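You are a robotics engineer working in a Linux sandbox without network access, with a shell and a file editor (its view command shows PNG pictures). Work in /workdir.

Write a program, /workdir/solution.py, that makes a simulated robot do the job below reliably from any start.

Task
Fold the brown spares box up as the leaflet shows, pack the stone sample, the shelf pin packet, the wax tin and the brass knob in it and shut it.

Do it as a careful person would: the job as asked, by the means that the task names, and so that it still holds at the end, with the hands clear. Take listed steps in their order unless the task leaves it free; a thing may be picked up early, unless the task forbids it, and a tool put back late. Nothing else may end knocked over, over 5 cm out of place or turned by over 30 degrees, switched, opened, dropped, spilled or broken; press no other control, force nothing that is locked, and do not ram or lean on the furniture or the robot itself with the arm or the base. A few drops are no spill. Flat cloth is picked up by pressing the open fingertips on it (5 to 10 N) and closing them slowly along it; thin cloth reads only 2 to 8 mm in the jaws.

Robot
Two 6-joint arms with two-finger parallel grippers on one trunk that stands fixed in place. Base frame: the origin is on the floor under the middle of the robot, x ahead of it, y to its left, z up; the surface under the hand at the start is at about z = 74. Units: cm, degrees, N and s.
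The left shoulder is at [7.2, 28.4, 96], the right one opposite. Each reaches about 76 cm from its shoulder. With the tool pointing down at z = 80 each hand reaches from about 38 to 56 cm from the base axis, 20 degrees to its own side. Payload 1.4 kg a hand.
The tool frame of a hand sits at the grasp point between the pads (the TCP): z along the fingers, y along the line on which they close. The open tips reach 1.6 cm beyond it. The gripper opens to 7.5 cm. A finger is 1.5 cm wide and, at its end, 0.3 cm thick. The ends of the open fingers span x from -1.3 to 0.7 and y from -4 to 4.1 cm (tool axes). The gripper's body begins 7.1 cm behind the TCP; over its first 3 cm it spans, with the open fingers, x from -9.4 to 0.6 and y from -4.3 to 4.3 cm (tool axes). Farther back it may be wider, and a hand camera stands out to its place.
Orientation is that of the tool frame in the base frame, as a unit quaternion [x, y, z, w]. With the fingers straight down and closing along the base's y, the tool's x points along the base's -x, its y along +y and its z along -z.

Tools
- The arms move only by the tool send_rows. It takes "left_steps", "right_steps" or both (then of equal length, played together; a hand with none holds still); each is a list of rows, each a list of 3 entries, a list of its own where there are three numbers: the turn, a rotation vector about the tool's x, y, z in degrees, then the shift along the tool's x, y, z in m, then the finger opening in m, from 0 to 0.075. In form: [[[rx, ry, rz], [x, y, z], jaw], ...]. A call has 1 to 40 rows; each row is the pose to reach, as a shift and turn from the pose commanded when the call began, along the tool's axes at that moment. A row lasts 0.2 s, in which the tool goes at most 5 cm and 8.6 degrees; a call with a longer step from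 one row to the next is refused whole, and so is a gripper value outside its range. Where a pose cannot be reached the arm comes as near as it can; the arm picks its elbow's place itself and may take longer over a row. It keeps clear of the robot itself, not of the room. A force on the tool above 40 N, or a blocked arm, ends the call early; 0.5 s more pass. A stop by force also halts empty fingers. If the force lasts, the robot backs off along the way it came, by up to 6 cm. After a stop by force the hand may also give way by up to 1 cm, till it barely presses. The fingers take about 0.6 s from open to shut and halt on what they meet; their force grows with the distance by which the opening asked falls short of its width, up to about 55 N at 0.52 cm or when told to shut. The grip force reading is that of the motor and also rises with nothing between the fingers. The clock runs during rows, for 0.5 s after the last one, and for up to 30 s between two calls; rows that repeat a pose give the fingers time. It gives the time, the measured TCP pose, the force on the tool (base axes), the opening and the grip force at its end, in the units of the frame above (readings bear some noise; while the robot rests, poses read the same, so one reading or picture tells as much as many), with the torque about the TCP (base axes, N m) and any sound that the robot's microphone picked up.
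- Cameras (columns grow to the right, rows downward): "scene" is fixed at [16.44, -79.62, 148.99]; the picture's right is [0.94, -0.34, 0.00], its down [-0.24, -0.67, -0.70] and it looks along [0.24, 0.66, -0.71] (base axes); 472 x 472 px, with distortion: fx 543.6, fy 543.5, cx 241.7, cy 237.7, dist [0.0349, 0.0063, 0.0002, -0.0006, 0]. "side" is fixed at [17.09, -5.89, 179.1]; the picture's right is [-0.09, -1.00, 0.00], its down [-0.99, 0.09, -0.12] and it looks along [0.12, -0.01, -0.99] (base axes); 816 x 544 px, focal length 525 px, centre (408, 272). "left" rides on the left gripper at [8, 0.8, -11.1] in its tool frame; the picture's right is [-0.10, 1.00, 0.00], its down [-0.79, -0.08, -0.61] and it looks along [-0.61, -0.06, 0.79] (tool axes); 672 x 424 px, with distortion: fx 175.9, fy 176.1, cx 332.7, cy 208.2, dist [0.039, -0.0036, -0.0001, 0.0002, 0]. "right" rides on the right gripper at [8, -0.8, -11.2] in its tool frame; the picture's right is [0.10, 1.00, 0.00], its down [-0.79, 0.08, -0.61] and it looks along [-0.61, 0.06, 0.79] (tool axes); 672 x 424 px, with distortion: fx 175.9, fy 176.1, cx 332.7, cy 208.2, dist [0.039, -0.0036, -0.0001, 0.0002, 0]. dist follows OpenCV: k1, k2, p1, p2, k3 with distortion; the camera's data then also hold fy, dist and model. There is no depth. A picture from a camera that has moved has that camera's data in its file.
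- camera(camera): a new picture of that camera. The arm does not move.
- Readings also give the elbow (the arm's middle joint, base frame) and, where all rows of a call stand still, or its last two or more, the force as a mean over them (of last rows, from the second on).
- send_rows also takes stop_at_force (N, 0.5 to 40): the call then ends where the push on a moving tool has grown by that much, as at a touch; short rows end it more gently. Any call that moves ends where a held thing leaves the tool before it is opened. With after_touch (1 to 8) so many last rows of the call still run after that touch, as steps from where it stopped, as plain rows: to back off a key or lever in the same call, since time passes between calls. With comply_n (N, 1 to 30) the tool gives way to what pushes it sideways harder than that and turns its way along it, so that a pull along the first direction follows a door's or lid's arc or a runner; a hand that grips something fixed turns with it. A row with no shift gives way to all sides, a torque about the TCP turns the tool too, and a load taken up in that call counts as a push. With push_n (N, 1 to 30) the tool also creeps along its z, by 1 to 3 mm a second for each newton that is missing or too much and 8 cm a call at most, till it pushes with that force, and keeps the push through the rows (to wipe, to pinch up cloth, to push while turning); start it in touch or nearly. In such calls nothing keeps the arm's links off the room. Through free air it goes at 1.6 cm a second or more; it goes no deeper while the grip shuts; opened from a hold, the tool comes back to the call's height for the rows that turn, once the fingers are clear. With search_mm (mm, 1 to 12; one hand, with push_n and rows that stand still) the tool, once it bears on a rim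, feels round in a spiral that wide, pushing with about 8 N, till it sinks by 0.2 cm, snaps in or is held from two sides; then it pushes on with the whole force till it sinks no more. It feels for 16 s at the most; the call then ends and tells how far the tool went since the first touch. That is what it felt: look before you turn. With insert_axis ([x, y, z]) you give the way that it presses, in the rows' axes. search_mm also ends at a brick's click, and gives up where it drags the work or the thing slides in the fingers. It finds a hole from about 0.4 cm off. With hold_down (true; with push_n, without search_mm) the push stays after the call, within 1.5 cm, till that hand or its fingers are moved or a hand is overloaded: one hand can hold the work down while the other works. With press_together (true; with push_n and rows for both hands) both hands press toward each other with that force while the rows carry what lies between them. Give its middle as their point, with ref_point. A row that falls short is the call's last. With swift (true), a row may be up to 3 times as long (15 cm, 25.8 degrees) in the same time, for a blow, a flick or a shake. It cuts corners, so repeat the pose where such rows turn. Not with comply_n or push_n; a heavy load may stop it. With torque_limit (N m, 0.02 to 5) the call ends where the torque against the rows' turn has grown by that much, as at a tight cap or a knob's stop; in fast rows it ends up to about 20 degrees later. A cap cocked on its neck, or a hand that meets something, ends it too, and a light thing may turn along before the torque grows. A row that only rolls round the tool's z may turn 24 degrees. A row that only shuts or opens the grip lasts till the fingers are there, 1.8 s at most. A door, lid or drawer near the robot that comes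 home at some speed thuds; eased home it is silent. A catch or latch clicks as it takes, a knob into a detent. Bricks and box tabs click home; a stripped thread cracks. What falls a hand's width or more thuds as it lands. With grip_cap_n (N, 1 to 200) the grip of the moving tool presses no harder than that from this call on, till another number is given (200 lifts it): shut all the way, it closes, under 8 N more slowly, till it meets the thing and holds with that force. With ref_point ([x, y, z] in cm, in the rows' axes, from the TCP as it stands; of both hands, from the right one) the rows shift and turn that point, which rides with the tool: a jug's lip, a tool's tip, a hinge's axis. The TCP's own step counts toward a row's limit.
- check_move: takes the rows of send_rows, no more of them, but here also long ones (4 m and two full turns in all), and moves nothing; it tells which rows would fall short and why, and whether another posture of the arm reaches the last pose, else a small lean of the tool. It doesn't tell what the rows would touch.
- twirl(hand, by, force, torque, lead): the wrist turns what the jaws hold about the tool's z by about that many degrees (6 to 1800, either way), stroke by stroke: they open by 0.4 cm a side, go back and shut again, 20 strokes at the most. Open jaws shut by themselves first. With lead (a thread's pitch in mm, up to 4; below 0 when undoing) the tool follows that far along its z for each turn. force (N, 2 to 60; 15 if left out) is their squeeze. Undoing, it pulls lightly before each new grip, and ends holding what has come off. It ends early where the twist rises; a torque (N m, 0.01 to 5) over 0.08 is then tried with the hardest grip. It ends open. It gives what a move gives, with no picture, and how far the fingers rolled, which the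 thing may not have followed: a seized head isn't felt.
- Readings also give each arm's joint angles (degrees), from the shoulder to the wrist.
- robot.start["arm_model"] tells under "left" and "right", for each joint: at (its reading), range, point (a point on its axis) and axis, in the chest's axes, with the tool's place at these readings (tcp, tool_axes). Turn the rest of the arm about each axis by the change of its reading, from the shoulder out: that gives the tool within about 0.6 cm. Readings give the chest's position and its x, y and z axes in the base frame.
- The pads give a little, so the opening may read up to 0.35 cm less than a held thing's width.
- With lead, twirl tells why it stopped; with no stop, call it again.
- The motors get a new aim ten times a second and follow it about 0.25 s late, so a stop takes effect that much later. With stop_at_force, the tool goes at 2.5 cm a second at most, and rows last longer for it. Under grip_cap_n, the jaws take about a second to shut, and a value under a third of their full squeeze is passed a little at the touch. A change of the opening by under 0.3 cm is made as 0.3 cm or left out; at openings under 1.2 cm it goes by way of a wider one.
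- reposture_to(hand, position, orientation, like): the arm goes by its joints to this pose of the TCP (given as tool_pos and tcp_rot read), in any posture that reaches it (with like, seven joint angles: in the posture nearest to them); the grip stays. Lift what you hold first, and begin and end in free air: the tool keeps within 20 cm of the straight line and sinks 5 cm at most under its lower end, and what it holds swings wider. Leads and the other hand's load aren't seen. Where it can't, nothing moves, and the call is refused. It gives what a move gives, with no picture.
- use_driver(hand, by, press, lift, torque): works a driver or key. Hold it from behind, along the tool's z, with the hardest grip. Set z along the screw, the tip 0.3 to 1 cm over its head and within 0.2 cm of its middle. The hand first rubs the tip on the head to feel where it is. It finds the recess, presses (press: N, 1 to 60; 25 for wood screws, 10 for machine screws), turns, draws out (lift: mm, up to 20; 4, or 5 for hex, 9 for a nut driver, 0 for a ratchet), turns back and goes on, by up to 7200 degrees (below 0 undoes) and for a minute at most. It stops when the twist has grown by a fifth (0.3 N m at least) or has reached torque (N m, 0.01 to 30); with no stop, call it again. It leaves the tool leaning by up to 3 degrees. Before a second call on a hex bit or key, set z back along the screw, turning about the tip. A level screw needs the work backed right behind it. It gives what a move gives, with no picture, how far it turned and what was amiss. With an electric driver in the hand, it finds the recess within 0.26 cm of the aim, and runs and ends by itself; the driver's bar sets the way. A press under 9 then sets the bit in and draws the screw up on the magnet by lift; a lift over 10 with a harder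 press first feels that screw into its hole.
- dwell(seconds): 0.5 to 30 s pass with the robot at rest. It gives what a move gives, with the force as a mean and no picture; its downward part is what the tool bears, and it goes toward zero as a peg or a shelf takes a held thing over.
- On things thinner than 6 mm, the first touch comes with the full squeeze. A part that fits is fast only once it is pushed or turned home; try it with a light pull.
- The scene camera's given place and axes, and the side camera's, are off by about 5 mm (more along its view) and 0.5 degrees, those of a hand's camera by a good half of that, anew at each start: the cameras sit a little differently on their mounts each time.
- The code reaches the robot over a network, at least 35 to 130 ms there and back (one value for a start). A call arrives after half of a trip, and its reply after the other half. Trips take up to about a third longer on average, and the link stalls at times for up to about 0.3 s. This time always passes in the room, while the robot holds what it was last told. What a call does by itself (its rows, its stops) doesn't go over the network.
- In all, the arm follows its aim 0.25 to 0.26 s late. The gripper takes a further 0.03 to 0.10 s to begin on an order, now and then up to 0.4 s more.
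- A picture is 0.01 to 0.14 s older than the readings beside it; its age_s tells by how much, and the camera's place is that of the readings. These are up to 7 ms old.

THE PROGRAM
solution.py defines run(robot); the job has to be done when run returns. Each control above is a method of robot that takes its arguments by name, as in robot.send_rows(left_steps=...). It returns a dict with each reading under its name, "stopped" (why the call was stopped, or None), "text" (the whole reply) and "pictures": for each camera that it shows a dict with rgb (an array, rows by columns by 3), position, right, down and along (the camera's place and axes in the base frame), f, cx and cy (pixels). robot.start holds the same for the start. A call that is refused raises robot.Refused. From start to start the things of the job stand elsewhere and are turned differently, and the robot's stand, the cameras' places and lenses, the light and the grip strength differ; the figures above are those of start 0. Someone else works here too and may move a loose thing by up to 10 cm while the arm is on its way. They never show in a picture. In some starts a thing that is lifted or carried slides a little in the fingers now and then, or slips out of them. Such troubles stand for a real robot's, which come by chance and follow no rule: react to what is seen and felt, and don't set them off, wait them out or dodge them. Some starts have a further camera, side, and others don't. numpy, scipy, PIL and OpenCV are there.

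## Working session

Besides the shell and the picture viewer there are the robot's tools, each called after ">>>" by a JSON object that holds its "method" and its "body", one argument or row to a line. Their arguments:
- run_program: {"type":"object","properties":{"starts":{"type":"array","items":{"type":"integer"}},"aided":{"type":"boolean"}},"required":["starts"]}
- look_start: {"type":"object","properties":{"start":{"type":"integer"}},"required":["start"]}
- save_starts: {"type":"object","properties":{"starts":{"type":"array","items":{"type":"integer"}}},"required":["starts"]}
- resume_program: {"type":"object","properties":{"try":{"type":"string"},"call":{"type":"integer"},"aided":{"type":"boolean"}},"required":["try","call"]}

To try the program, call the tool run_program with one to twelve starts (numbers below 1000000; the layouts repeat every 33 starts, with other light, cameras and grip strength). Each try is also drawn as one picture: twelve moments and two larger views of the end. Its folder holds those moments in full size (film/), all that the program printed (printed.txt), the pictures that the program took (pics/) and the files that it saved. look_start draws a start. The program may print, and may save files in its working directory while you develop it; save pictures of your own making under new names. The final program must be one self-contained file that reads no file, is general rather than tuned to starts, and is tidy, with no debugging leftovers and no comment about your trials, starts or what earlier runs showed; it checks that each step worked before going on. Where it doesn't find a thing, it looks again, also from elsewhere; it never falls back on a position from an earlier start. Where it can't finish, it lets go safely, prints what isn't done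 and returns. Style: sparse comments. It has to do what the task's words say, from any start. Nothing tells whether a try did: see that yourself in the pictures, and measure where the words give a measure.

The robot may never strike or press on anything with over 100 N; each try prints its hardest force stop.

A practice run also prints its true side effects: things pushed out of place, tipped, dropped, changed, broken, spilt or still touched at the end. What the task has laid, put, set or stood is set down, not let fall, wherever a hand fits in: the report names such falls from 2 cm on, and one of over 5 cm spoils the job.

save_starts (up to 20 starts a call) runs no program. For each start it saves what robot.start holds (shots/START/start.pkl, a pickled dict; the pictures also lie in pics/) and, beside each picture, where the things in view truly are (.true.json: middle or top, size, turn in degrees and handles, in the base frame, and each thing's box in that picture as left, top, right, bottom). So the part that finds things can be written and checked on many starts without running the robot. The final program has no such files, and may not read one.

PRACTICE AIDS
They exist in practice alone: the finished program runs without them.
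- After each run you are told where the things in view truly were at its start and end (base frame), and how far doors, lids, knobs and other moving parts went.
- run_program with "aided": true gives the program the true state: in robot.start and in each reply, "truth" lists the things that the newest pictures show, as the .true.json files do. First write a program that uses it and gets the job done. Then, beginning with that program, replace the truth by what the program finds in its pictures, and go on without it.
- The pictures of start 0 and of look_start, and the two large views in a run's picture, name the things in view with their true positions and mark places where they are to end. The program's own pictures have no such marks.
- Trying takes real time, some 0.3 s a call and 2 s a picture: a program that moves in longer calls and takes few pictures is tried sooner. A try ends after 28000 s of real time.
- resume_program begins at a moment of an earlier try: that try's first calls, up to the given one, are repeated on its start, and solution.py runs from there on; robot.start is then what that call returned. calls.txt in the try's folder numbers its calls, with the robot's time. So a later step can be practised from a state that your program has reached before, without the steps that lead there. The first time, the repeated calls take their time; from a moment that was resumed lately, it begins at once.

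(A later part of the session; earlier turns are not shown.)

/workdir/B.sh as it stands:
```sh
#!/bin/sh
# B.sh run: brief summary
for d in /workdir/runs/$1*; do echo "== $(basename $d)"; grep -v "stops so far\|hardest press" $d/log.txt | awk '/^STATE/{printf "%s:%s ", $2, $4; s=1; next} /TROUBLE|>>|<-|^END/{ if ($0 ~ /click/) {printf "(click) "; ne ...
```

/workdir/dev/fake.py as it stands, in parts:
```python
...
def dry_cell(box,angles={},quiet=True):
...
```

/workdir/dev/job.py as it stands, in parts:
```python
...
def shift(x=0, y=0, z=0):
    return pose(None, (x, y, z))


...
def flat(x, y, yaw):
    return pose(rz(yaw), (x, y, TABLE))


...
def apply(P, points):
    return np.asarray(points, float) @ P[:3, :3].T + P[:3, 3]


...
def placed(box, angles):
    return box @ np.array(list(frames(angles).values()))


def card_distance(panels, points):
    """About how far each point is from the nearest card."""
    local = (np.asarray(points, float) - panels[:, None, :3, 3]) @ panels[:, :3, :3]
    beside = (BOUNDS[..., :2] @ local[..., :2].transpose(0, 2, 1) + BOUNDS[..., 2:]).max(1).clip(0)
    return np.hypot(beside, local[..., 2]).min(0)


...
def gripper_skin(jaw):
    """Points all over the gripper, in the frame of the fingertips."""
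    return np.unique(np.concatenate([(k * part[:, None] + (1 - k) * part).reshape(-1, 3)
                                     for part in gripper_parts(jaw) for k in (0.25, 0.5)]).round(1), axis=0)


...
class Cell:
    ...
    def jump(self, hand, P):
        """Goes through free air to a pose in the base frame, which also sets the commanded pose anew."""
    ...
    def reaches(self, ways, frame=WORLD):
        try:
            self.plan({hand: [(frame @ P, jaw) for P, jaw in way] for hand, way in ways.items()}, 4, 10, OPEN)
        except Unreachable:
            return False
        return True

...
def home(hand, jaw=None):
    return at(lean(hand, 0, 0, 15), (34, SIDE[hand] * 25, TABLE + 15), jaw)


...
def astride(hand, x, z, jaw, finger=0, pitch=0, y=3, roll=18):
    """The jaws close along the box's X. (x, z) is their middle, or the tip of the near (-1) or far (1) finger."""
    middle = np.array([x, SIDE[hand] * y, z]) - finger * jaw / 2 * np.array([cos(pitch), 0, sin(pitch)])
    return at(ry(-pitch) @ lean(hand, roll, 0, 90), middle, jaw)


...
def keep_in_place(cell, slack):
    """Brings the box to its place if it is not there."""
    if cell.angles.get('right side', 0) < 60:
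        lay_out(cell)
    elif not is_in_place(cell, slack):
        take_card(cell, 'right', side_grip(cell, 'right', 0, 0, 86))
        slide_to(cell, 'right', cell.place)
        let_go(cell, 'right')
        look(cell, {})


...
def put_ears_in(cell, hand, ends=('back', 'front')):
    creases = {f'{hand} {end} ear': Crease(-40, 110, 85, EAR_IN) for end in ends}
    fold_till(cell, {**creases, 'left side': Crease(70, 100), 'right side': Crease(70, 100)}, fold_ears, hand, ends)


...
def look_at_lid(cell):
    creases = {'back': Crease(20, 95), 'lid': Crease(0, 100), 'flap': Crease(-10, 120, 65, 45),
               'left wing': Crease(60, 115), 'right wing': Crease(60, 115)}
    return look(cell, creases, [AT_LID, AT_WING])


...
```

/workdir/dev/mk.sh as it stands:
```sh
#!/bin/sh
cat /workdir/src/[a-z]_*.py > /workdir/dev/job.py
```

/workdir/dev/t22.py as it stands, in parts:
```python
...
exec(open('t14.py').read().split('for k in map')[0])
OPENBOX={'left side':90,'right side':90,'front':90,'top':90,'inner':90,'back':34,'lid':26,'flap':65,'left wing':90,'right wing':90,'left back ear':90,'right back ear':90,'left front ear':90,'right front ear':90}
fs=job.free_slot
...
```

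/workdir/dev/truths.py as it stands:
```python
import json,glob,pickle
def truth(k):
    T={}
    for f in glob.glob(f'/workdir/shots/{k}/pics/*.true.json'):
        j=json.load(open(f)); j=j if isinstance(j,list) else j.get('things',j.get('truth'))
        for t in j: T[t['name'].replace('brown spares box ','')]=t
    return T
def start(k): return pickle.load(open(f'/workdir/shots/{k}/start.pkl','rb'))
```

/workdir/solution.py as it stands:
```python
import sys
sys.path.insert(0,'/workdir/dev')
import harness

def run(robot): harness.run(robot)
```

```bash
cd /workdir; dev/mk.sh; cp dev/job.py solution.py; ./B.sh 063 | grep -v "^survey.*shut:[0-9]* $" | cut -c1-260 | grep -v "^END"; sed -n '/STATE flap/,/STATE fail/p' runs/063_start51/log.txt | cut -c1-170 | head -30
```

```text
== 063_start37
survey:16 clear:43 lay:58 close:78 sideR:96 sideL:115 room:115 earsL:155 earsR:182 tip:196 crease:218 
   >> stopped in row 3 (left hand): the held thing left the tool; the commanded pose is now the measured one
(click) roll:249 back:266 up:276 wingL:291 wingR:306 flap:328 stone:344 pin:359 wax:374 brass:389 shut:427 
== 063_start51
survey:16 clear:43 lay:58 close:78 sideR:95 sideL:114 room:171 earsL:196 earsR:221 tip:235 crease:262 (click) roll:297 back:321 up:331 wingL:346 wingR:361 flap:383 
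TROUBLE pack the stone sample: the stone sample is out of reach
TROUBLE pack the stone sample: the stone sample is out of reach
TROUBLE pack the stone sample: the stone sample is out of reach
TROUBLE pack the stone sample: the stone sample is out of reach
TROUBLE pack the stone sample: the stone sample is out of reach
TROUBLE pack the stone sample: the stone sample is out of reach
TROUBLE pack the stone sample: the stone sample is out of reach
pull_in:1065 <- pick:1080 <- park:1132 <- pick:1080 <- pack:1834 <- carry_out:2005 Trouble('the stone sample is out of reach')
fail:443 
== 063_start55
== 063_start56
survey:16 clear:61 lay:61 close:81 sideR:98 sideL:115 room:115 earsL:155 earsR:182 tip:196 
TROUBLE the left hand cannot reach [31.5  0.2 80.1]
crease:222 
   >> stopped in row 3 (left hand): the held thing left the tool; the commanded pose is now the measured one
(click) roll:266 back:283 up:293 wingL:308 wingR:323 flap:345 stone:361 pin:376 wax:391 brass:406 
TROUBLE the right hand cannot reach [ 30.9 -18.6  85. ]
TROUBLE the right hand cannot reach [ 32.1 -21.6  84.6]
TROUBLE the left hand would meet the robot at [29.  -5.9 82.7]
TROUBLE the left hand would meet the robot at [28.4 -6.9 83.8]
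TROUBLE the right hand cannot reach [ 36.1 -21.5  85.7]
TROUBLE the right hand cannot reach [ 36.2 -21.5  85.7]
TROUBLE the right hand cannot reach [ 36.2 -21.5  85.7]
TROUBLE the right hand cannot reach [ 36.1 -21.5  85.7]
TROUBLE shut the lid: the back does not stay folded
fold_till:1588 <- shut:1944 <- carry_out:2005 Trouble('the back does not stay folded')
fail:533 
== 063_start58
== 063_start59
survey:16 clear:56 lay:72 close:92 sideR:111 sideL:130 room:130 earsL:157 earsR:184 tip:198 crease:220 (click) roll:250 back:267 up:277 wingL:292 wingR:307 flap:329 
   >> stopped in row 7 (left hand): the held thing left the tool; the commanded pose is now the measured one
TROUBLE pack the stone sample: the stone sample slipped out of the fingers
stone:373 
   >> stopped in row 15 (left hand): the held thing left the tool; the commanded pose is now the measured one
TROUBLE pack the shelf pin packet: the shelf pin packet slipped out of the fingers
pin:415 wax:430 brass:445 
TROUBLE the lid jams
TROUBLE the lid jams
TROUBLE the lid jams
TROUBLE the flap does not go in
TROUBLE the lid jams
TROUBLE the lid jams
TROUBLE the lid jams
TROUBLE the flap does not go in
TROUBLE the right hand cannot reach [ 43.3 -23.9  86.4]
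TROUBLE the right hand cannot reach [ 43.3 -23.9  86.4]
TROUBLE the right hand cannot reach [ 43.3 -23.9  86.4]
TROUBLE shut the lid: the lid does not stay folded
fold_till:1588 <- shut:1944 <- carry_out:2005 Trouble('the lid does not stay folded')
fail:657 
== 063_start60
== 063_start61
survey:16 clear:30 lay:43 close:63 sideR:82 sideL:100 room:100 earsL:127 earsR:154 tip:168 crease:190 
   >> stopped in row 3 (left hand): the held thing left the tool; the commanded pose is now the measured one
(click) roll:221 back:238 up:248 wingL:263 wingR:278 flap:300 stone:316 pin:331 
   >> stopped in row 6 (right hand): the held thing left the tool; the commanded pose is now the measured one
TROUBLE pack the wax tin: the wax tin slipped out of the fingers
   >> stopped in row 9 (right hand): the held thing left the tool; the commanded pose is now the measured one
TROUBLE pack the wax tin: the wax tin slipped out of the fingers
wax:400 brass:415 shut:453 
== 063_start62
survey:16 clear:43 lay:56 close:76 sideR:95 sideL:113 room:113 earsL:140 earsR:167 tip:181 crease:203 (click) roll:233 back:250 up:260 wingL:275 wingR:290 flap:312 stone:328 pin:343 wax:358 
   >> stopped in row 3 (right hand): the held thing left the tool; the commanded pose is now the measured one
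TROUBLE pack the brass knob: the brass knob slipped out of the fingers
brass:401 shut:439 
== 063_start63
== 063_start64
== 063_start65
STATE flap call 383 t 726 | 38.2,0.0,0 RFE:90 LBE:86 LS:89 RS:89 front:90 top:89 inner:90 LW:96 LFE:90 back:39 lid:20 RBE:86 flap:66 RW:96
384 go_home:1033 R -4.2,-24.7,15.0 e0.0,-0.0,-0.0 w7.51 F[-3  0 -1] | 38.2,0.0,0 
385 pick:1082 L -16.5,33.2,9.9 e-0.4,-0.2,-0.1 w7.51 F[-2 -1  0] | 38.2,0.0,0 
   THING sample 22.8,33.4,83 err 0.2,-0.2 1
387 pick:1102 L -16.2,33.2,9.0 e-0.2,-0.2,0.0 w7.51 F[0 0 1] | 38.2,0.0,0 
388 pick:1082 L -16.3,33.3,10.2 e-0.1,-0.1,0.1 w7.51 F[-2 -1  0] | 38.2,0.0,0 
   THING sample 22.9,33.4,83 err 0.4,-0.2 1
390 pick:1092 L -16.1,33.5,3.9 e-0.0,0.1,-0.2 w7.51 F[0 0 2] | 38.2,0.0,0 
   THING sample 22.1,33.4,150 err -0.4,-0.2 68
392 pick:1102 L -15.7,33.5,9.1 e0.4,0.1,0.1 w7.51 F[ 0  0 -1] | 38.2,0.0,0 
393 pick:1082 L -16.7,33.4,9.4 e0.1,-0.1,-0.1 w7.51 F[2 1 0] | 38.2,0.0,0 
   THING sample 15.9,42.0,90 err -6.6,8.4 8
395 pick:1102 L -16.9,33.5,8.8 e-0.1,-0.1,-0.2 w7.51 F[ 0 -2  0] | 38.2,0.0,0 
TROUBLE pack the stone sample: the stone sample is out of reach
396 release:1979 R -4.6,-25.0,15.0 e-0.1,-0.2,-0.0 w7.51 F[-3  0  0] | 38.2,0.0,0 
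397 release:1979 L -16.8,33.5,8.8 e-0.0,-0.0,-0.0 w7.51 F[ 0 -1  1] | 38.2,0.0,0 
398 retreat:1989 R -5.2,-26.9,18.0 e0.0,-0.2,-0.0 w7.51 F[ 3 -1  0] | 38.2,0.0,0 
400 retreat:1989 L -5.9,27.4,18.0 e-0.0,0.1,-0.0 w7.51 F[-3  1 -1] | 38.2,0.0,0 
402 go_home:1033 R -4.1,-24.6,15.0 e0.2,0.1,0.0 w7.51 F[-2 -1 -1] | 38.2,0.0,0 
TROUBLE pack the stone sample: the stone sample is out of reach
403 release:1979 L -5.8,27.3,18.0 e0.1,0.0,-0.0 w7.51 F[0 0 0] | 38.2,0.0,0 
404 release:1979 R -3.9,-24.6,15.0 e0.1,-0.0,0.0 w7.51 F[-3 -1 -1] | 38.2,0.0,0 
405 retreat:1989 L -5.9,27.3,18.0 e-0.0,0.1,0.0 w7.51 F[0 0 1] | 38.2,0.0,0 
407 retreat:1989 R -5.2,-26.9,18.0 e0.0,-0.2,-0.0 w7.51 F[3 0 1] | 38.2,0.0,0 
409 go_home:1033 R -4.1,-24.7,15.1 e0.1,0.0,0.1 w7.51 F[-3 -1 -1] | 38.2,0.0,0 
TROUBLE pack the stone sample: the stone sample is out of reach
410 release:1979 L -5.8,27.3,17.9 e0.0,0.0,0.0 w7.51 F[-1 -1  0] | 38.2,0.0,0 
411 release:1979 R -4.0,-24.7,15.1 e0.1,-0.0,0.0 w7.51 F[-2 -1  0] | 38.2,0.0,0 
412 retreat:1989 L -6.2,27.3,18.1 e-0.4,0.0,0.1 w7.51 F[0 1 1] | 38.2,0.0,0 
414 retreat:1989 R -5.0,-26.8,17.9 e0.3,-0.1,-0.1 w7.51 F[2 0 0] | 38.2,0.0,0 
```

```bash
cd /workdir; sed -n '/STATE brass/,/STATE fail/p' runs/063_start56/log.txt | cut -c1-190 | head -60
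```

```text
STATE brass call 406 t 773 | 39.2,0.4,0 LS:89 RFE:90 RS:89 LFE:90 LBE:85 front:90 top:89 inner:90 RBE:85 back:31 LW:94 RW:97 lid:36 flap:65
413 SEEN look_at_lid:1784 38.9,-0.0,-0.6 err -0.3,-0.4,-0.6 sup 509/573 back:30[31](36/37) lid:37[36](35/36) flap:64[65](44/46) LW:96[94](47/50) RW:97[97](34/37)
414 shut_lid:1931 L 19.0,16.2,13.3 e-0.1,0.2,0.1 w0.00 F[-7 -1 -1] R -7.9,-17.9,12.4 e0.1,0.1,0.4 w0.00 F[-1  1  1] | 39.2,0.4,0 
415 shut_lid:1932 L 19.3,5.6,13.3 e0.1,0.1,0.1 w0.00 F[-6  1  0] | 39.2,0.4,0 
416 push_lid:1872 L 0.9,4.5,9.7 e0.3,0.0,-0.1 w0.00 F[5 0 0] | 35.7,-2.6,22 LBE:88 back:63 lid:55
419 SEEN tuck_flap:1885 35.3,-3.0,20.8 err -0.5,-0.2,-1.2 sup 86/138 lid:34[54](6/13)
420 push_lid:1872 L 2.8,4.6,8.3 e0.2,0.1,-0.1 w0.00 F[ 3 -1 -1] | 33.7,-5.9,39 
421 tuck_flap:1888 L 2.7,4.5,8.4 e0.1,0.0,-0.0 w0.00 F[ 2  1 -1] | 33.7,-5.9,39 
421 tuck_flap:1890 R -6.9,-12.2,10.4 e0.3,0.1,0.4 w7.50 F[-2 -1  1] | 33.7,-5.9,39 
TROUBLE the right hand cannot reach [ 30.9 -18.6  85. ]
422 bring_lid_down:1920 L 1.0,4.6,9.7 e0.4,0.1,-0.1 w0.00 F[ 4 -2 -1] | 33.3,-6.1,42 back:66
425 SEEN tuck_flap:1885 32.9,-6.6,40.7 err -0.6,-0.1,-1.3 sup 97/125 lid:33[53](12/16)
426 push_lid:1872 L 2.8,4.8,8.3 e0.2,0.3,-0.1 w0.00 F[ 1 -2  0] | 32.6,-9.8,59 back:63
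427 tuck_flap:1888 L 2.9,4.3,8.4 e0.2,-0.2,-0.1 w0.00 F[1 2 1] | 32.6,-9.8,58 
427 tuck_flap:1890 R -11.2,-7.5,10.3 e0.2,0.3,0.3 w7.50 F[ 2  0 -2] | 32.6,-9.8,58 
TROUBLE the right hand cannot reach [ 32.1 -21.6  84.6]
428 bring_lid_down:1920 L 0.9,4.6,9.8 e0.3,0.1,-0.0 w0.00 F[ 1 -1 -2] | 32.0,-10.2,62 back:66
431 SEEN tuck_flap:1885 31.5,-10.9,61.3 err -0.9,0.1,-0.7 sup 84/118 lid:35[53](9/18)
431 push_lid:1872 L 6.9,4.8,9.8 e0.3,-0.0,-0.1 w0.00 F[ 1  0 -1] | 32.0,-10.2,62 
TROUBLE the left hand would meet the robot at [29.  -5.9 82.7]
431 bring_lid_down:1920 L 6.9,4.8,9.8 e0.3,-0.0,-0.1 w0.00 F[ 1  0 -1] | 32.0,-10.2,62 
432 shut_lid:1936 L 14.5,4.7,9.8 e0.1,0.2,-0.2 w0.00 F[0 0 2] | 30.9,-12.0,73 back:27 lid:43
TROUBLE the left hand would meet the robot at [28.4 -6.9 83.8]
433 release:1979 R -12.5,-1.6,10.3 e0.1,0.1,0.0 w7.50 F[ 0 -3  0] | 30.9,-12.0,73 
434 release:1979 L 14.4,4.7,9.8 e-0.1,0.1,-0.1 w2.49 F[ 1 -1  1] | 30.9,-12.0,73 back:32
435 retreat:1989 R -13.1,-8.9,18.0 e0.3,0.1,0.0 w7.50 F[-2  2 -1] | 30.9,-12.0,73 LBE:85
437 retreat:1989 L 34.3,16.3,17.8 e0.3,-0.6,-0.2 w2.49 F[-1  2 -2] | 30.9,-12.0,73 
441 SEEN fold_till:1584 30.4,-12.5,71.9 err -0.6,0.3,-1.1 sup 191/217 back:28[33](4/7) lid:43[42](37/40) flap:60[65](30/31)
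451 SEEN fold_till:1585 30.4,-12.4,71.6 err -0.5,0.4,-1.4 sup 620/709 back:31[33](40/45) lid:40[37](126/135) flap:62[65](72/79)
451 take_front:1744 R -7.4,-2.1,17.9 e0.0,-0.0,-0.1 w7.50 F[ 1 -2  1] | 30.9,-12.0,73 lid:37
TROUBLE the right hand cannot reach [ 36.1 -21.5  85.7]
452 release:1979 L 19.2,6.7,18.1 e0.1,-0.0,0.0 w7.49 F[ 0  1 -2] | 30.9,-12.0,73 
453 release:1979 R -7.4,-1.9,18.0 e-0.0,0.1,0.0 w7.50 F[ 1 -2  1] | 30.9,-12.0,73 
454 retreat:1989 L 38.3,10.7,18.2 e0.1,0.8,0.2 w7.49 F[-1  4 -1] | 30.9,-12.0,73 
456 retreat:1989 R -13.4,-6.8,18.0 e-0.3,0.3,-0.0 w7.50 F[0 2 0] | 30.9,-12.0,73 
460 SEEN fold_till:1584 30.3,-12.4,71.8 err -0.6,0.4,-1.2 sup 180/206 back:28[33](6/7) lid:43[37](30/32) flap:59[65](25/26)
470 SEEN fold_till:1585 30.5,-12.4,71.7 err -0.5,0.3,-1.3 sup 629/708 back:31[33](41/44) lid:40[37](130/137) flap:61[65](68/77)
470 take_front:1744 R -7.4,-1.8,18.0 e0.0,0.1,-0.0 w7.50 F[ 1 -2  0] | 30.9,-12.0,73 
TROUBLE the right hand cannot reach [ 36.2 -21.5  85.7]
471 release:1979 L 19.2,6.8,18.0 e0.0,0.0,0.1 w7.49 F[-1 -1 -1] | 30.9,-12.0,73 
472 release:1979 R -7.4,-1.8,17.9 e-0.0,0.0,-0.0 w7.50 F[-2  2 -1] | 30.9,-12.0,73 
473 retreat:1989 R -13.4,-6.8,17.8 e-0.3,0.1,-0.2 w7.50 F[-1  2 -1] | 30.9,-12.0,73 
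475 retreat:1989 L 38.3,10.4,18.3 e0.1,0.4,0.3 w7.49 F[-2  3 -1] | 30.9,-12.0,73 
479 SEEN fold_till:1584 30.4,-12.5,71.8 err -0.6,0.3,-1.2 sup 182/209 back:28[33](6/7) lid:43[37](33/35) flap:58[65](24/25)
489 SEEN fold_till:1585 30.5,-12.4,71.8 err -0.5,0.3,-1.2 sup 623/709 back:31[33](39/44) lid:40[37](127/136) flap:62[65](73/80)
489 take_front:1744 R -7.6,-1.8,18.0 e-0.2,0.0,-0.0 w7.50 F[ 1 -3  1] | 30.9,-12.0,73 
TROUBLE the right hand cannot reach [ 36.2 -21.5  85.7]
490 release:1979 L 19.3,7.0,18.1 e0.1,0.1,-0.0 w7.49 F[ 1  0 -1] | 30.9,-12.0,73 
491 release:1979 R -7.6,-1.7,17.9 e-0.1,0.1,-0.1 w7.50 F[0 0 0] | 30.9,-12.0,73 
492 retreat:1989 L 38.3,10.6,18.2 e0.1,0.7,0.2 w7.49 F[ 0  4 -1] | 30.9,-12.0,73 
494 retreat:1989 R -13.4,-6.9,17.9 e-0.2,0.1,-0.1 w7.50 F[-1  2 -1] | 30.9,-12.0,73 
498 SEEN fold_till:1584 30.4,-12.4,71.8 err -0.6,0.4,-1.2 sup 181/208 back:28[33](5/7) lid:43[37](31/33) flap:59[65](25/26)
508 SEEN fold_till:1585 30.5,-12.4,71.7 err -0.5,0.3,-1.3 sup 617/707 back:30[33](40/44) lid:40[37](125/134) flap:62[65](69/77)
508 take_front:1744 R -7.5,-1.8,18.0 e-0.1,0.1,-0.0 w7.50 F[ 0 -1  0] | 30.9,-12.0,73 
TROUBLE the right hand cannot reach [ 36.1 -21.5  85.7]
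509 release:1979 L 19.2,6.9,18.1 e-0.1,-0.1,0.2 w7.49 F[ 1  1 -1] | 30.9,-12.0,73 
510 release:1979 R -7.6,-1.8,17.9 e-0.0,0.1,-0.1 w7.50 F[ 2 -2  1] | 30.9,-12.0,73 
511 retreat:1989 R -13.4,-6.8,17.8 e-0.3,0.2,-0.2 w7.50 F[-1  2 -1] | 30.9,-12.0,73 
513 retreat:1989 L 38.2,10.3,18.3 e0.1,0.3,0.3 w7.49 F[ 0  3 -1] | 30.9,-12.0,73 
517 SEEN fold_till:1584 30.4,-12.5,71.8 err -0.6,0.4,-1.2 sup 180/206 back:28[33](5/7) lid:43[37](30/32) flap:60[65](24/25)
```

```bash
cd /workdir; sed -n '/STATE brass/,/STATE fail/p' runs/063_start59/log.txt | cut -c1-175 | head -44; echo; for d in runs/061* runs/062* runs/063*; do echo "$(basename $d): $(grep 'STATE brass' $d/log.txt | grep -o ' \(back\|lid\|flap\):[0-9]*' | tr -d '\n') => $(sed -n '/STATE brass/,$p' $d/log.txt | grep push_lid | head -1 | sed 's/.*F\[/F[/') :: $(sed -n '/STATE brass/,$p' $d/log.txt | grep 'SEEN tuck' | head -1 | sed 's/.*err/err/')"; done | grep -v "=>  ::"
```

```text
STATE brass call 445 t 851 | 38.4,0.5,3 top:89 inner:90 front:90 RFE:90 RS:89 LFE:90 LS:89 back:35 RBE:85 LBE:85 RW:96 LW:93 lid:20 flap:66
452 SEEN look_at_lid:1784 38.6,0.6,3.2 err 0.2,0.1,0.2 sup 519/587 back:34[35](27/35) lid:22[20](32/33) flap:63[66](41/43) LW:95[93](44/46) RW:97[96](48/51)
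453 shut_lid:1931 L 21.5,16.1,12.5 e0.3,0.1,0.2 w0.00 F[-4  0 -1] R -7.9,-18.2,11.9 e0.1,-0.2,-0.1 w0.00 F[-2  1  0] | 38.4,0.5,3 
454 shut_lid:1932 L 21.0,5.4,12.3 e-0.1,-0.1,0.1 w0.00 F[-6  2  0] | 38.4,0.5,3 
455 push_lid:1872 L 0.6,4.5,9.8 e0.1,-0.0,0.0 w0.00 F[ 4 -1 -1] | 38.4,0.5,3 back:90 LBE:90 lid:57
458 SEEN tuck_flap:1885 38.5,0.5,3.3 err 0.1,-0.1,0.3 sup 72/87 lid:58[57](14/14)
459 push_lid:1872 L 0.7,4.4,9.7 e0.1,-0.1,0.1 w0.00 F[-4  1  1] | 38.4,0.5,3 
460 tuck_flap:1888 L 0.6,4.6,9.6 e-0.0,0.1,-0.1 w0.00 F[ 3 -1  0] | 38.4,0.5,3 lid:60
461 tuck_flap:1890 R -9.9,2.1,7.9 e-0.3,0.1,0.0 w0.00 F[-2 -2  1] | 38.4,0.5,3 
462 tuck_flap:1893 R -8.1,1.7,7.8 e0.1,-0.3,-0.1 w0.00 F[-1  0  2] | 38.4,0.5,3 
463 tuck_flap:1893 R -6.8,2.0,6.9 e-0.1,0.0,-0.2 w0.00 F[-3 -2  3] | 38.4,0.5,3 flap:83
464 tuck_flap:1893 R -5.5,2.1,6.4 e-0.3,0.1,-0.2 w0.00 F[-4 -2  2] | 38.4,0.5,3 flap:101
465 tuck_flap:1894 R -5.3,2.0,6.5 e-0.1,0.0,-0.1 w0.00 F[-2  0 -2] | 38.4,0.5,3 
466 tuck_flap:1895 L 0.2,4.2,7.8 e0.6,-0.3,0.2 w0.00 F[0 1 2] R -5.7,2.0,6.2 e-0.3,-0.0,-0.3 w0.00 F[ 0  0 -1] | 38.4,0.5,3 lid:75 flap:106
467 tuck_flap:1897 L -0.2,4.4,7.6 e0.2,-0.1,0.0 w0.00 F[ 4  0 -1] | 38.4,0.5,3 lid:79
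468 tuck_flap:1899 R -7.1,-14.1,12.1 e0.9,-0.1,0.1 w0.00 F[ 0  0 -2] | 38.4,0.5,3 back:88 flap:95
469 push_lid:1872 L -0.2,4.0,7.0 e0.3,-0.5,0.4 w0.00 F[-2  0  7] | 38.4,0.5,3 
470 push_lid:1872 L 0.6,2.9,6.6 e1.3,-1.6,1.5 w0.00 F[ 2  0 13] | 38.4,0.5,3 
TROUBLE the lid jams
471 bring_lid_down:1920 L 0.4,4.3,9.9 e-0.1,-0.2,0.1 w0.00 F[ 0  0 -3] | 38.4,0.5,3 
474 SEEN tuck_flap:1885 38.7,0.4,3.4 err 0.3,-0.2,0.4 sup 73/88 lid:77[80](27/27)
475 push_lid:1872 L 0.7,4.3,9.8 e0.0,-0.2,0.3 w0.00 F[-4  0  0] | 38.4,0.5,3 
476 tuck_flap:1888 L 0.6,4.7,9.5 e-0.1,0.2,-0.1 w0.00 F[0 0 2] | 38.4,0.5,3 
477 tuck_flap:1890 R -9.8,2.1,7.9 e-0.3,0.1,0.0 w0.00 F[-2 -1  2] | 38.4,0.5,3 
478 tuck_flap:1893 R -8.2,1.7,7.6 e-0.0,-0.3,-0.3 w0.00 F[ 0 -1  2] | 38.4,0.5,3 
479 tuck_flap:1893 R -6.3,2.2,7.4 e0.3,0.2,0.3 w0.00 F[-1 -1  3] | 38.4,0.5,3 
480 tuck_flap:1893 R -5.4,1.9,6.3 e-0.4,-0.1,-0.3 w0.00 F[-3 -1  2] | 39.4,0.5,4 lid:82
481 tuck_flap:1894 R -4.9,2.1,6.6 e0.1,0.1,0.0 w0.00 F[-1  0 -2] | 39.8,0.5,2 
482 tuck_flap:1895 L -0.5,4.7,7.4 e-0.2,0.2,-0.1 w0.00 F[2 4 9] R -5.1,2.0,6.4 e0.0,-0.0,-0.1 w0.00 F[ 2  2 -2] | 39.8,0.5,2 
483 tuck_flap:1897 L -0.5,4.6,7.5 e-0.1,0.1,-0.1 w0.00 F[-1  4  4] | 39.8,0.5,2 
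484 tuck_flap:1899 R -7.2,-14.2,12.4 e0.8,-0.2,0.4 w0.00 F[ 0  0 -1] | 39.8,0.5,2 
485 push_lid:1872 L 0.0,3.8,7.1 e0.6,-0.7,0.5 w0.00 F[1 1 7] | 39.4,-0.1,6 
486 push_lid:1872 L 1.1,2.8,6.7 e1.7,-1.7,1.5 w0.00 F[ 1  0 13] | 39.4,-0.1,6 
TROUBLE the lid jams
487 bring_lid_down:1920 L 0.4,4.4,9.8 e-0.2,-0.1,-0.0 w0.00 F[ 1  0 -2] | 39.4,-0.1,6 
490 SEEN tuck_flap:1885 39.6,-0.2,6.0 err 0.2,-0.1,0.0 sup 72/87 lid:78[81](26/26)
491 push_lid:1872 L 0.2,4.5,9.6 e-0.1,0.0,-0.2 w0.00 F[ 4 -1  0] | 39.4,-0.1,6 
492 tuck_flap:1888 L 0.2,4.5,9.8 e-0.1,0.0,0.0 w0.00 F[ 0  0 -2] | 39.4,-0.1,6 
493 tuck_flap:1890 R -9.9,2.2,7.8 e-0.4,0.2,-0.1 w0.00 F[-1 -1  1] | 39.4,-0.1,6 
494 tuck_flap:1893 R -8.2,1.8,7.8 e0.1,-0.2,-0.1 w0.00 F[0 0 2] | 39.4,-0.1,6 
495 tuck_flap:1893 R -6.2,2.0,7.2 e0.3,0.0,0.2 w0.00 F[-2 -1  1] | 39.4,-0.1,6 
496 tuck_flap:1893 R -5.0,2.2,6.7 e-0.3,0.2,0.1 w0.00 F[-5  0  2] | 40.5,-0.2,2 
497 tuck_flap:1894 R -4.9,2.2,6.6 e-0.2,0.2,-0.0 w0.00 F[-4  0  2] | 40.5,-0.2,2 
498 tuck_flap:1895 L -0.8,4.5,7.8 e-0.0,-0.0,0.2 w0.00 F[-3  1  1] R -5.0,2.1,6.4 e-0.1,0.1,-0.1 w0.00 F[0 0 2] | 40.5,-0.2,2 

061_start10:  back:39 lid:17 flap:65 => F[ 4 -1  0] | 39.3,-0.4,-1 back:90 LBE:90 lid:58 :: err -0.8,-0.0,0.1 sup 98/109 lid:59[58](9/10)
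061_start11:  back:38 lid:20 flap:65 => F[ 4 -1  0] | 38.2,-0.6,-1 LBE:90 back:90 lid:58 :: err 0.5,0.2,-0.1 sup 79/95 lid:59[58](6/7)
061_start12:  back:39 lid:22 flap:66 => F[ 4 -1  0] | 38.5,0.0,0 LBE:90 back:90 lid:58 :: err -0.1,-0.1,0.5 sup 76/88 lid:59[58](16/16)
061_start24:  back:38 lid:22 flap:66 => F[4 0 0] | 39.5,-0.3,-1 LBE:90 back:90 lid:59 :: err -1.1,0.0,1.1 sup 73/83 lid:60[59](12/12)
061_start6:  back:40 lid:22 flap:66 => F[ 5 -1  0] | 39.2,-0.7,-1 LBE:90 back:90 lid:58 :: err -0.7,0.5,0.5 sup 121/142 lid:59[58](22/22)
061_start7:  back:39 lid:21 flap:66 => F[ 5 -1  0] | 38.6,0.0,-1 LBE:90 back:90 lid:59 :: err 0.0,-0.1,-0.2 sup 108/121 lid:60[59](12/14)
061_start8:  back:39 lid:21 flap:66 => F[ 5 -2  0] | 39.2,0.3,-1 back:90 lid:58 LBE:90 :: err -0.7,-0.5,0.4 sup 87/106 lid:59[58](8/9)
061_start9:  back:39 lid:20 flap:65 => F[ 5 -1 -1] | 38.3,-0.5,-1 LBE:90 back:90 lid:58 :: err 0.4,0.2,0.4 sup 87/98 lid:60[58](20/20)
062_start0:  back:40 lid:20 flap:65 => F[4 0 0] | 39.4,0.3,0 LBE:90 back:90 lid:58 :: err -0.7,-0.3,-0.6 sup 60/73 lid:58[57](3/3)
062_start14:  back:39 lid:22 flap:66 => F[ 3 -1  0] | 38.1,-0.6,-1 LBE:90 back:90 lid:57 :: err 0.5,0.3,0.3 sup 94/116 lid:58[57](8/9)
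062_start15:  back:38 lid:21 flap:66 => F[ 4 -1  0] | 38.6,-0.3,-1 LBE:90 back:90 lid:58 :: err 0.2,0.4,0.3 sup 116/138 lid:59[58](14/14)
062_start16:  back:40 lid:22 flap:65 => F[ 5  0 -1] | 39.3,0.3,-1 back:90 LBE:90 lid:58 :: err -0.5,-0.5,-0.3 sup 92/115 lid:59[58](6/10)
062_start17:  back:39 lid:24 flap:65 => F[4 0 0] | 39.0,-0.4,-1 back:90 LBE:90 lid:58 :: err -0.3,0.0,0.6 sup 86/106 lid:59[58](6/7)
062_start20:  back:38 lid:22 flap:65 => F[ 4  0 -1] | 38.4,0.4,-1 LBE:90 back:90 lid:58 :: err 0.2,-0.3,-0.3 sup 85/102 lid:59[58](8/9)
062_start21:  back:40 lid:20 flap:65 => F[5 0 0] | 39.1,-0.2,0 LBE:90 back:90 lid:58 :: err -0.5,-0.3,-0.6 sup 86/105 lid:59[58](6/9)
063_start37:  back:39 lid:22 flap:65 => F[ 4 -1  0] | 37.9,-0.7,-2 LBE:90 back:90 lid:58 :: err 0.8,0.8,0.8 sup 101/113 lid:59[58](9/10)
063_start55:  back:41 lid:20 flap:64 => F[4 0 0] | 39.7,-0.4,0 LBE:90 back:90 lid:58 :: err -1.0,0.0,-0.4 sup 92/107 lid:58[58](8/8)
063_start56:  back:31 lid:36 flap:65 => F[5 0 0] | 35.7,-2.6,22 LBE:88 back:63 lid:55 :: err -0.5,-0.2,-1.2 sup 86/138 lid:34[54](6/13)
063_start58:  back:40 lid:22 flap:66 => F[ 5 -1  0] | 38.6,0.2,0 LBE:90 back:90 lid:58 :: err 0.3,-0.3,-1.0 sup 97/109 lid:59[58](17/18)
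063_start59:  back:35 lid:20 flap:66 => F[ 4 -1 -1] | 38.4,0.5,3 back:90 LBE:90 lid:57 :: err 0.1,-0.1,0.3 sup 72/87 lid:58[57](14/14)
063_start60:  back:39 flap:64 lid:21 => F[ 5 -1  0] | 39.6,0.6,0 back:90 LBE:90 lid:59 :: err -0.9,-0.7,-0.9 sup 75/90 lid:60[59](5/6)
063_start61:  back:39 lid:20 flap:66 => F[ 5 -1 -1] | 38.4,0.4,-1 LBE:90 back:90 lid:57 :: err 0.4,-0.4,-0.1 sup 53/65 lid:57[57](0/0)
063_start62:  back:39 lid:22 flap:66 => F[5 0 0] | 39.4,-0.2,0 back:90 LBE:90 lid:59 :: err -1.0,-0.0,-0.5 sup 101/116 lid:59[59](11/11)
063_start63:  back:39 lid:23 flap:65 => F[4 0 0] | 38.7,-0.2,0 LBE:90 back:90 lid:59 :: err 0.1,0.0,-0.5 sup 105/116 lid:60[59](17/17)
063_start64:  back:39 lid:22 flap:66 => F[ 5 -1  0] | 38.7,-0.4,-1 LBE:90 back:90 lid:57 :: err -0.2,0.0,0.4 sup 57/72 lid:58[57](0/0)
063_start65:  back:39 lid:23 flap:66 => F[ 4 -1  0] | 40.0,0.4,0 LBE:90 back:90 lid:58 :: err -1.3,-0.4,-0.6 sup 93/105 lid:59[58](8/9)
```

```bash
cd /workdir; for k in 56 59 58; do echo "== $k"; sed -n '/STATE wingR/,/STATE flap/p' runs/063_start$k/log.txt | cut -c1-200 | sed 's/RFE.*RW/../'; done
```

```text
== 56
STATE wingR call 323 t 617 | 35.6,0.2,1 LS:89 ..:97 lid:9
324 crease_hinge:1755 L 7.9,5.7,15.5 e-0.0,0.2,0.0 w0.10 F[-3  1  0] | 38.4,0.4,1 t2 back:78
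325 crease_hinge:1756 L 8.0,5.6,15.5 e-0.0,0.1,-0.0 w0.10 F[-6  1  0] | 38.4,0.4,1 t2 
326 take_front:1744 R -6.7,-10.7,9.6 e-0.1,-0.1,0.2 w5.00 F[1 0 2] | 38.4,0.4,1 t2 
327 take_front:1744 R -6.2,-5.5,3.3 e0.5,0.5,0.5 w0.61 F[-1 -1  1] | 39.1,0.4,1 t2 lid:3
328 crease_hinge:1759 L 10.8,5.6,14.0 e-0.0,0.1,0.3 w0.10 F[-5 -1  3] | 39.1,0.4,1 lid:38
329 wait 3 | 39.1,0.4,1 
330 crease_hinge:1761 L 9.5,5.6,14.8 e0.2,0.1,-0.1 w0.10 F[ 3 -1  0] | 39.1,0.5,1 lid:25
331 fold_flap:1772 L 9.7,3.0,19.5 e0.5,-0.5,0.6 w0.11 F[ 1 -1  3] | 39.0,0.4,0 lid:43 flap:-3
332 fold_flap:1773 L 17.9,3.3,13.1 e-0.1,-0.2,-0.6 w0.11 F[-3  0  2] | 39.0,0.7,1 RBE:85 lid:40 flap:114
333 wait 3 | 39.2,0.7,1 t1 lid:37
334 fold_flap:1775 L 15.6,3.1,17.0 e0.5,-0.4,0.6 w0.11 F[0 1 0] | 39.3,0.6,1 t1 flap:70
335 fold_flap:1776 L 15.2,3.4,16.5 e0.0,-0.1,0.1 w2.51 F[ 3 -1 -1] | 39.2,0.5,0 flap:65
336 fold_flap:1776 L 11.0,5.8,20.0 e-0.0,0.0,-0.2 w2.51 F[ 4 -1  0] | 39.2,0.5,0 
337 fold_flap:1777 R -6.2,-5.5,3.2 e0.5,0.5,0.4 w3.00 F[ 1  0 -1] | 39.2,0.4,0 
338 fold_flap:1777 R -6.0,-10.1,9.8 e0.6,0.5,0.5 w3.00 F[ 0  1 -2] | 39.2,0.4,0 LBE:85
345 SEEN look_at_lid:1784 38.9,-0.1,-0.6 err -0.3,-0.5,-0.6 sup 504/563 back:30[78](36/37) lid:36[36](38/40) flap:64[65](43/45) LW:96[94](47/50) RW:98[97](36/37)
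345 SEEN flap 38.9,-0.1,-0.6 err -0.3,-0.5,-0.6
STATE flap call 345 t 656 | 39.2,0.4,0 LS:89 ..:97 lid:36 flap:65
== 59
STATE wingR call 307 t 608 | 34.2,-0.3,0 top:88 inner:91 front:90 ..:96 LW:93 lid:10
308 crease_hinge:1755 L 8.0,5.6,15.6 e-0.0,0.1,0.1 w0.10 F[-4  1  0] | 37.8,-0.1,0 t1 
309 crease_hinge:1756 L 7.8,5.5,15.5 e-0.1,0.0,0.0 w0.10 F[1 0 1] | 37.8,0.0,0 t1 
310 take_front:1744 R -6.7,-10.8,9.2 e-0.1,-0.2,-0.2 w4.98 F[0 0 1] | 37.8,0.0,0 t1 
311 take_front:1744 R -6.7,-5.8,2.8 e-0.0,0.2,-0.0 w0.59 F[ 0 -1  1] | 38.2,-0.1,-1 lid:6
312 crease_hinge:1759 L 10.7,5.6,14.1 e-0.2,0.1,0.3 w0.10 F[-1 -2  3] | 38.2,-0.1,-1 RBE:87 LBE:87 lid:42
313 wait 3 | 38.2,0.0,-1 
314 crease_hinge:1761 L 9.5,5.5,14.8 e0.1,-0.0,-0.1 w0.10 F[ 6 -1  1] | 38.2,0.0,-1 lid:33
315 fold_flap:1772 L 9.3,3.4,18.9 e0.0,-0.1,0.0 w0.10 F[ 4 -2  2] | 38.2,0.0,-1 
316 fold_flap:1773 L 18.0,3.5,13.4 e-0.0,0.0,-0.2 w0.10 F[-2  0  2] | 38.1,0.1,-1 lid:29 flap:116
317 wait 3 | 38.2,0.2,-1 lid:26
318 fold_flap:1775 L 15.5,3.2,17.0 e0.4,-0.3,0.6 w0.10 F[ 1 -1  0] | 38.6,-0.1,-1 t1 lid:23 flap:71
319 fold_flap:1776 L 15.1,3.5,16.5 e-0.0,-0.0,0.1 w2.51 F[-1  0 -2] | 38.4,-0.1,-1 flap:68
320 fold_flap:1776 L 11.2,5.7,20.4 e0.1,-0.1,0.2 w2.51 F[ 3 -3  0] | 38.4,-0.1,-1 back:39
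321 fold_flap:1777 R -6.4,-5.8,2.8 e0.2,0.2,-0.0 w3.00 F[0 0 0] | 38.4,-0.1,-1 
322 fold_flap:1777 R -6.3,-10.3,9.4 e0.4,0.2,0.0 w3.00 F[ 0  0 -1] | 38.4,-0.1,-1 
329 SEEN look_at_lid:1784 38.5,-0.0,-0.8 err 0.1,0.1,0.2 sup 537/581 back:37[38](29/36) lid:24[22](25/26) flap:63[66](54/57) LW:95[93](40/40) RW:97[96](50/51)
329 SEEN flap 38.5,-0.0,-0.8 err 0.1,0.1,0.2
STATE flap call 329 t 649 | 38.4,-0.1,-1 top:89 inner:90 front:90 ..:96 LW:93 lid:22 flap:66
== 58
STATE wingR call 307 t 598 | 35.5,0.2,0 LS:89 RS:89 ..:97 lid:9
308 crease_hinge:1755 L 7.8,5.7,15.5 e-0.1,0.2,-0.1 w0.10 F[-4  1  0] | 38.1,0.4,0 back:81
309 crease_hinge:1756 L 7.9,5.5,15.6 e-0.0,0.0,0.0 w0.10 F[-4  2  0] | 38.1,0.4,0 
310 take_front:1744 R -6.9,-10.8,9.3 e-0.3,-0.2,-0.0 w5.04 F[0 0 1] | 38.1,0.4,0 
311 take_front:1744 R -6.6,-5.9,2.9 e0.1,0.1,0.1 w0.61 F[ 0 -1  4] | 38.5,0.4,0 lid:5
312 crease_hinge:1759 L 10.9,5.6,14.1 e0.0,0.1,0.3 w0.11 F[-5  1  2] | 38.5,0.3,0 LBE:87 RBE:87 lid:43
313 wait 3 | 38.5,0.3,0 
314 crease_hinge:1761 L 9.6,5.6,14.9 e0.3,0.1,-0.0 w0.10 F[ 5 -1  2] | 38.5,0.4,0 lid:32
315 fold_flap:1772 L 9.3,3.6,19.1 e0.1,0.1,0.2 w0.11 F[2 0 2] | 38.4,0.4,0 lid:28
316 fold_flap:1773 L 18.0,3.6,13.8 e-0.0,0.1,0.1 w0.11 F[-2 -2  2] | 38.4,0.5,0 lid:30 flap:115
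317 wait 3 | 38.5,0.6,0 lid:28
318 fold_flap:1775 L 15.6,3.2,17.0 e0.5,-0.3,0.6 w0.10 F[ 1 -1  0] | 38.8,0.2,-1 lid:24 flap:71
319 fold_flap:1776 L 15.1,3.4,16.6 e0.0,-0.1,0.1 w2.51 F[ 2 -2 -1] | 38.6,0.2,0 flap:67
320 fold_flap:1776 L 11.2,5.7,20.1 e0.1,-0.1,-0.1 w2.51 F[ 3 -2 -1] | 38.6,0.2,0 back:41
321 fold_flap:1777 R -6.4,-5.9,3.0 e0.2,0.1,0.2 w3.00 F[0 0 0] | 38.6,0.2,0 
322 fold_flap:1777 R -6.0,-10.2,9.6 e0.7,0.4,0.3 w3.00 F[-1  0 -3] | 38.6,0.2,0 
329 SEEN look_at_lid:1784 38.8,-0.3,-0.6 err 0.2,-0.5,-0.6 sup 510/584 back:39[40](27/31) lid:23[22](20/33) flap:64[66](63/75) LW:98[96](40/44) RW:98[97](32/34)
329 SEEN flap 38.8,-0.3,-0.6 err 0.2,-0.5,-0.6
STATE flap call 329 t 637 | 38.6,0.2,0 LS:89 RS:89 ..:97 lid:22 flap:66
```

```bash
cd /workdir; sed -n '/STATE flap/,/STATE brass/p' runs/063_start59/log.txt | cut -c1-150 | awk '{k=$0; sub(/.*\| /,"",k); if (k!=p && $0 ~ /\|/ || $0 ~ /THING|stopped|set_down:111[0-9]/) print; if ($0 ~ /\|/) p=k}' | sed 's/RFE.*RW/../' | head -50; ls runs/063_start59/pics | tail -50 | tr '\n' ' '; ls dev/*.py | tr '\n' ' '
```

```text
STATE flap call 329 t 649 | 38.4,-0.1,-1 top:89 inner:90 front:90 ..:96 LW:93 lid:22 flap:66
330 go_home:1033 R -3.9,-25.0,15.0 e0.2,0.0,-0.0 w7.49 F[-2  0 -1] | 38.4,-0.1,-1 
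   THING sample 47.8,29.9,0 err -0.1,0.4 0
   THING sample 47.9,29.8,180 err -0.0,0.2 0
   >> stopped in row 7 (left hand): the held thing left the tool; the commanded pose is now the measured one
   THING sample 37.0,14.1,88 err 0.0,0.4 -1
   THING sample 37.2,15.2,90 err 0.2,1.5 1
   THING sample 37.4,15.4,85 err 0.4,1.7 -4
366 pack:1844 L -3.1,18.7,3.3 e-0.1,-0.3,-0.2 w5.05 F[ 1 -1 -3] | 38.2,-0.8,0 
367 pack:1845 L 2.2,5.2,3.5 e-0.2,-0.0,-0.2 w4.98 F[-3  2  0] | 38.4,0.5,3 back:35
368 set_down:1118 L 2.4,5.2,1.2 e0.0,0.0,0.5 w4.98 F[ 0  0 10] | 38.4,0.5,3 
   THING sample 41.1,6.1,92 err 0.1,-0.8 3
STATE stone call 373 t 729 | 38.4,0.5,3 top:89 inner:90 front:90 ..:96 LW:93 lid:20 flap:66
374 pick:1082 L -1.0,29.9,9.4 e0.0,-0.1,-0.1 w7.49 F[-1 -1  1] | 38.4,0.5,3 
   THING packet 38.2,30.0,90 err 0.0,0.5 0
   THING packet 38.2,29.9,91 err 0.0,0.4 1
   >> stopped in row 15 (left hand): the held thing left the tool; the commanded pose is now the measured one
   THING packet 37.0,25.8,142 err -0.3,0.4 0
   THING packet 37.3,25.7,143 err 0.0,0.4 1
   THING packet 37.3,25.6,144 err 0.0,0.3 2
410 set_down:1118 L -3.0,5.4,0.8 e-0.1,0.2,0.1 w5.31 F[-1 -1  5] | 38.4,0.5,3 
   THING packet 35.3,5.9,-179 err 0.1,0.1 0
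STATE pin call 415 t 796 | 38.4,0.5,3 top:89 inner:90 front:90 ..:96 LW:93 lid:20 flap:66
416 pick:1082 R 5.7,-28.8,9.6 e-0.1,-0.1,0.1 w7.49 F[-5 -1  0] | 38.4,0.5,3 
   THING tin 46.1,-27.8,-1 err 0.3,0.2 0
   THING tin 46.2,-27.8,8 err 0.5,0.2 0
425 set_down:1118 R 2.5,-5.4,0.8 e0.1,-0.2,0.1 w4.88 F[-1  0  2] | 38.4,0.5,3 
   THING tin 41.4,-4.0,-10 err 0.3,0.5 0
STATE wax call 430 t 824 | 38.4,0.5,3 top:89 inner:90 front:90 ..:96 LW:93 lid:20 flap:66
431 pick:1082 R -1.7,-35.4,10.2 e0.5,-0.1,0.0 w7.49 F[-3  1  0] | 38.4,0.5,3 
   THING knob 38.9,-34.6,-1 err 0.6,0.2 0
   THING knob 38.9,-34.6,10 err 0.6,0.2 0
440 set_down:1118 R -3.0,-5.2,1.5 e-0.1,-0.0,0.1 w1.68 F[0 0 4] | 38.4,0.5,3 
   THING knob 36.1,-4.8,11 err 0.3,0.1 0
STATE brass call 445 t 851 | 38.4,0.5,3 top:89 inner:90 front:90 ..:96 LW:93 lid:20 flap:66
657_right.json 657_right.png 658_scene.json 658_scene.png 665_scene.json 665_scene.png 666_left.json 666_left.png 667_right.json 667_right.png 669_left.json 669_left.png 670_right.json 670_right.png 672_left.json 672_left.png 673_right.json 673_right.png 675_left.json 675_left.png 676_right.json 676_right.png 677_scene.json 677_scene.png 684_scene.json 684_scene.png 685_left.json 685_left.png 686_right.json 686_right.png 688_left.json 688_left.png 689_right.json 689_right.png 691_left.json 691_left.png 692_right.json 692_right.png 694_left.json 694_left.png 695_right.json 695_right.png 696_scene.json 696_scene.png 703_scene.json 703_scene.png 704_left.json 704_left.png 705_right.json 705_right.png dev/aid.py dev/arm.py dev/base.py dev/cam.py dev/dry.py dev/dry2.py dev/e1.py dev/e2.py dev/e3.py dev/ed.py dev/exp.py dev/exp_lid.py dev/fake.py dev/flatfit.py dev/harness.py dev/job.py dev/job_061.py dev/job_062.py dev/job_063.py dev/kin.py dev/model.py dev/steps.py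 dev/t1.py dev/t10.py dev/t11.py dev/t12.py dev/t13.py dev/t14.py dev/t15.py dev/t16.py dev/t17.py dev/t18.py dev/t19.py dev/t2.py dev/t20.py dev/t21.py dev/t22.py dev/t23.py dev/t24.py dev/t25.py dev/t26.py dev/t3.py dev/t4.py dev/t5.py dev/t6.py dev/t7.py dev/t8.py dev/t9.py dev/tools.py dev/truths.py dev/vw.py 
```

```bash
cd /workdir/dev; cat > t27.py <<'E'
from fake import *
OPENBOX={'left side':90,'right side':90,'front':90,'top':90,'inner':90,'back':34,'lid':26,'flap':65,'left wing':95,'right wing':95,'left back ear':90,'right back ear':90,'left front ear':90,'right front ear':90}
def dist(P):
    pts=apply(P,job.gripper_skin(0)); best=99
    for lid in range(35,63,4):
      for flap in (58,70):
        F=job.placed(np.eye(4),{**OPENBOX,'back':90,'lid':lid,'flap':flap})
        for n in NAMES:
            if n not in('lid','flap','left wing','right wing'): F[NAMES.index(n)]=shift(z=-99)
        best=min(best,job.card_distance(F,pts).min())
    return best,pts[:,2].min()
c=dry_cell(flat(38.3,0,0),OPENBOX)
for z in (3,4):
 for roll in (20,30,40,50,60,70):
  s=f'z{z} r{roll}: '
  for pitch in (25,32,39,46):
    P=job.astride('right',-7.55,z,0,0,pitch,-3,roll)[0]; d,low=dist(P)
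    ok=''
    for bx,by,yaw in ((38.3,0,0),(36.8,0,0),(39.5,0,0),(37.5,2,5),(37.5,-2,-5),(37.5,2,-5),(37.5,-2,5)):
        c.box=flat(bx,by,yaw); c.jump('right',job.home('right')[0])
        ok+='+' if c.reaches({'right':[job.astride('right',-9,8,0,0,20,8,50),(shift(-1.5)@P,0),(P,0)]},c.box) else '-'
    s+=f'p{pitch} {d:.1f}/{low:.1f} {ok}  '
  print(s)
E
python3 t27.py
```

```text
z3 r20: p25 0.1/2.7 +++++++  p32 0.2/2.6 +-+-++-  p39 0.8/2.6 +-+-++-  p46 1.8/2.6 --+----  
z3 r30: p25 0.0/2.6 +++++++  p32 0.0/2.5 +-+-++-  p39 0.5/2.5 --+----  p46 1.1/2.5 --+----  
z3 r40: p25 0.0/2.5 +-+++++  p32 0.0/2.5 +-+-++-  p39 0.2/2.5 --+----  p46 0.3/2.5 --+----  
z3 r50: p25 0.0/2.4 +-+++++  p32 0.0/2.4 +-+----  p39 0.1/2.4 --+----  p46 0.0/2.4 -------  
z3 r60: p25 0.1/0.7 +-+++++  p32 0.1/0.5 +-+----  p39 0.1/0.5 -------  p46 0.0/0.4 -------  
z3 r70: p25 0.0/-2.0 --++---  p32 0.2/-2.0 -------  p39 0.0/-1.8 -------  p46 0.0/-1.6 -------  
z4 r20: p25 0.1/3.7 +++++++  p32 0.3/3.6 +-+-++-  p39 1.2/3.6 +-+-++-  p46 2.0/3.6 --+----  
z4 r30: p25 0.0/3.6 +++++++  p32 0.1/3.5 +-+-++-  p39 0.7/3.5 --+----  p46 1.4/3.5 --+----  
z4 r40: p25 0.0/3.5 +-+++++  p32 0.1/3.5 +-+-++-  p39 0.1/3.5 --+----  p46 0.7/3.5 --+----  
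z4 r50: p25 0.0/3.4 +-+++++  p32 0.0/3.4 +-+----  p39 0.0/3.4 --+----  p46 0.1/3.4 --+----  
z4 r60: p25 0.0/1.7 +-+++++  p32 0.1/1.5 +-+----  p39 0.0/1.5 -------  p46 0.0/1.4 -------  
z4 r70: p25 0.1/-1.0 +-++--+  p32 0.1/-1.0 -------  p39 0.0/-0.8 -------  p46 0.1/-0.6 -------  
```

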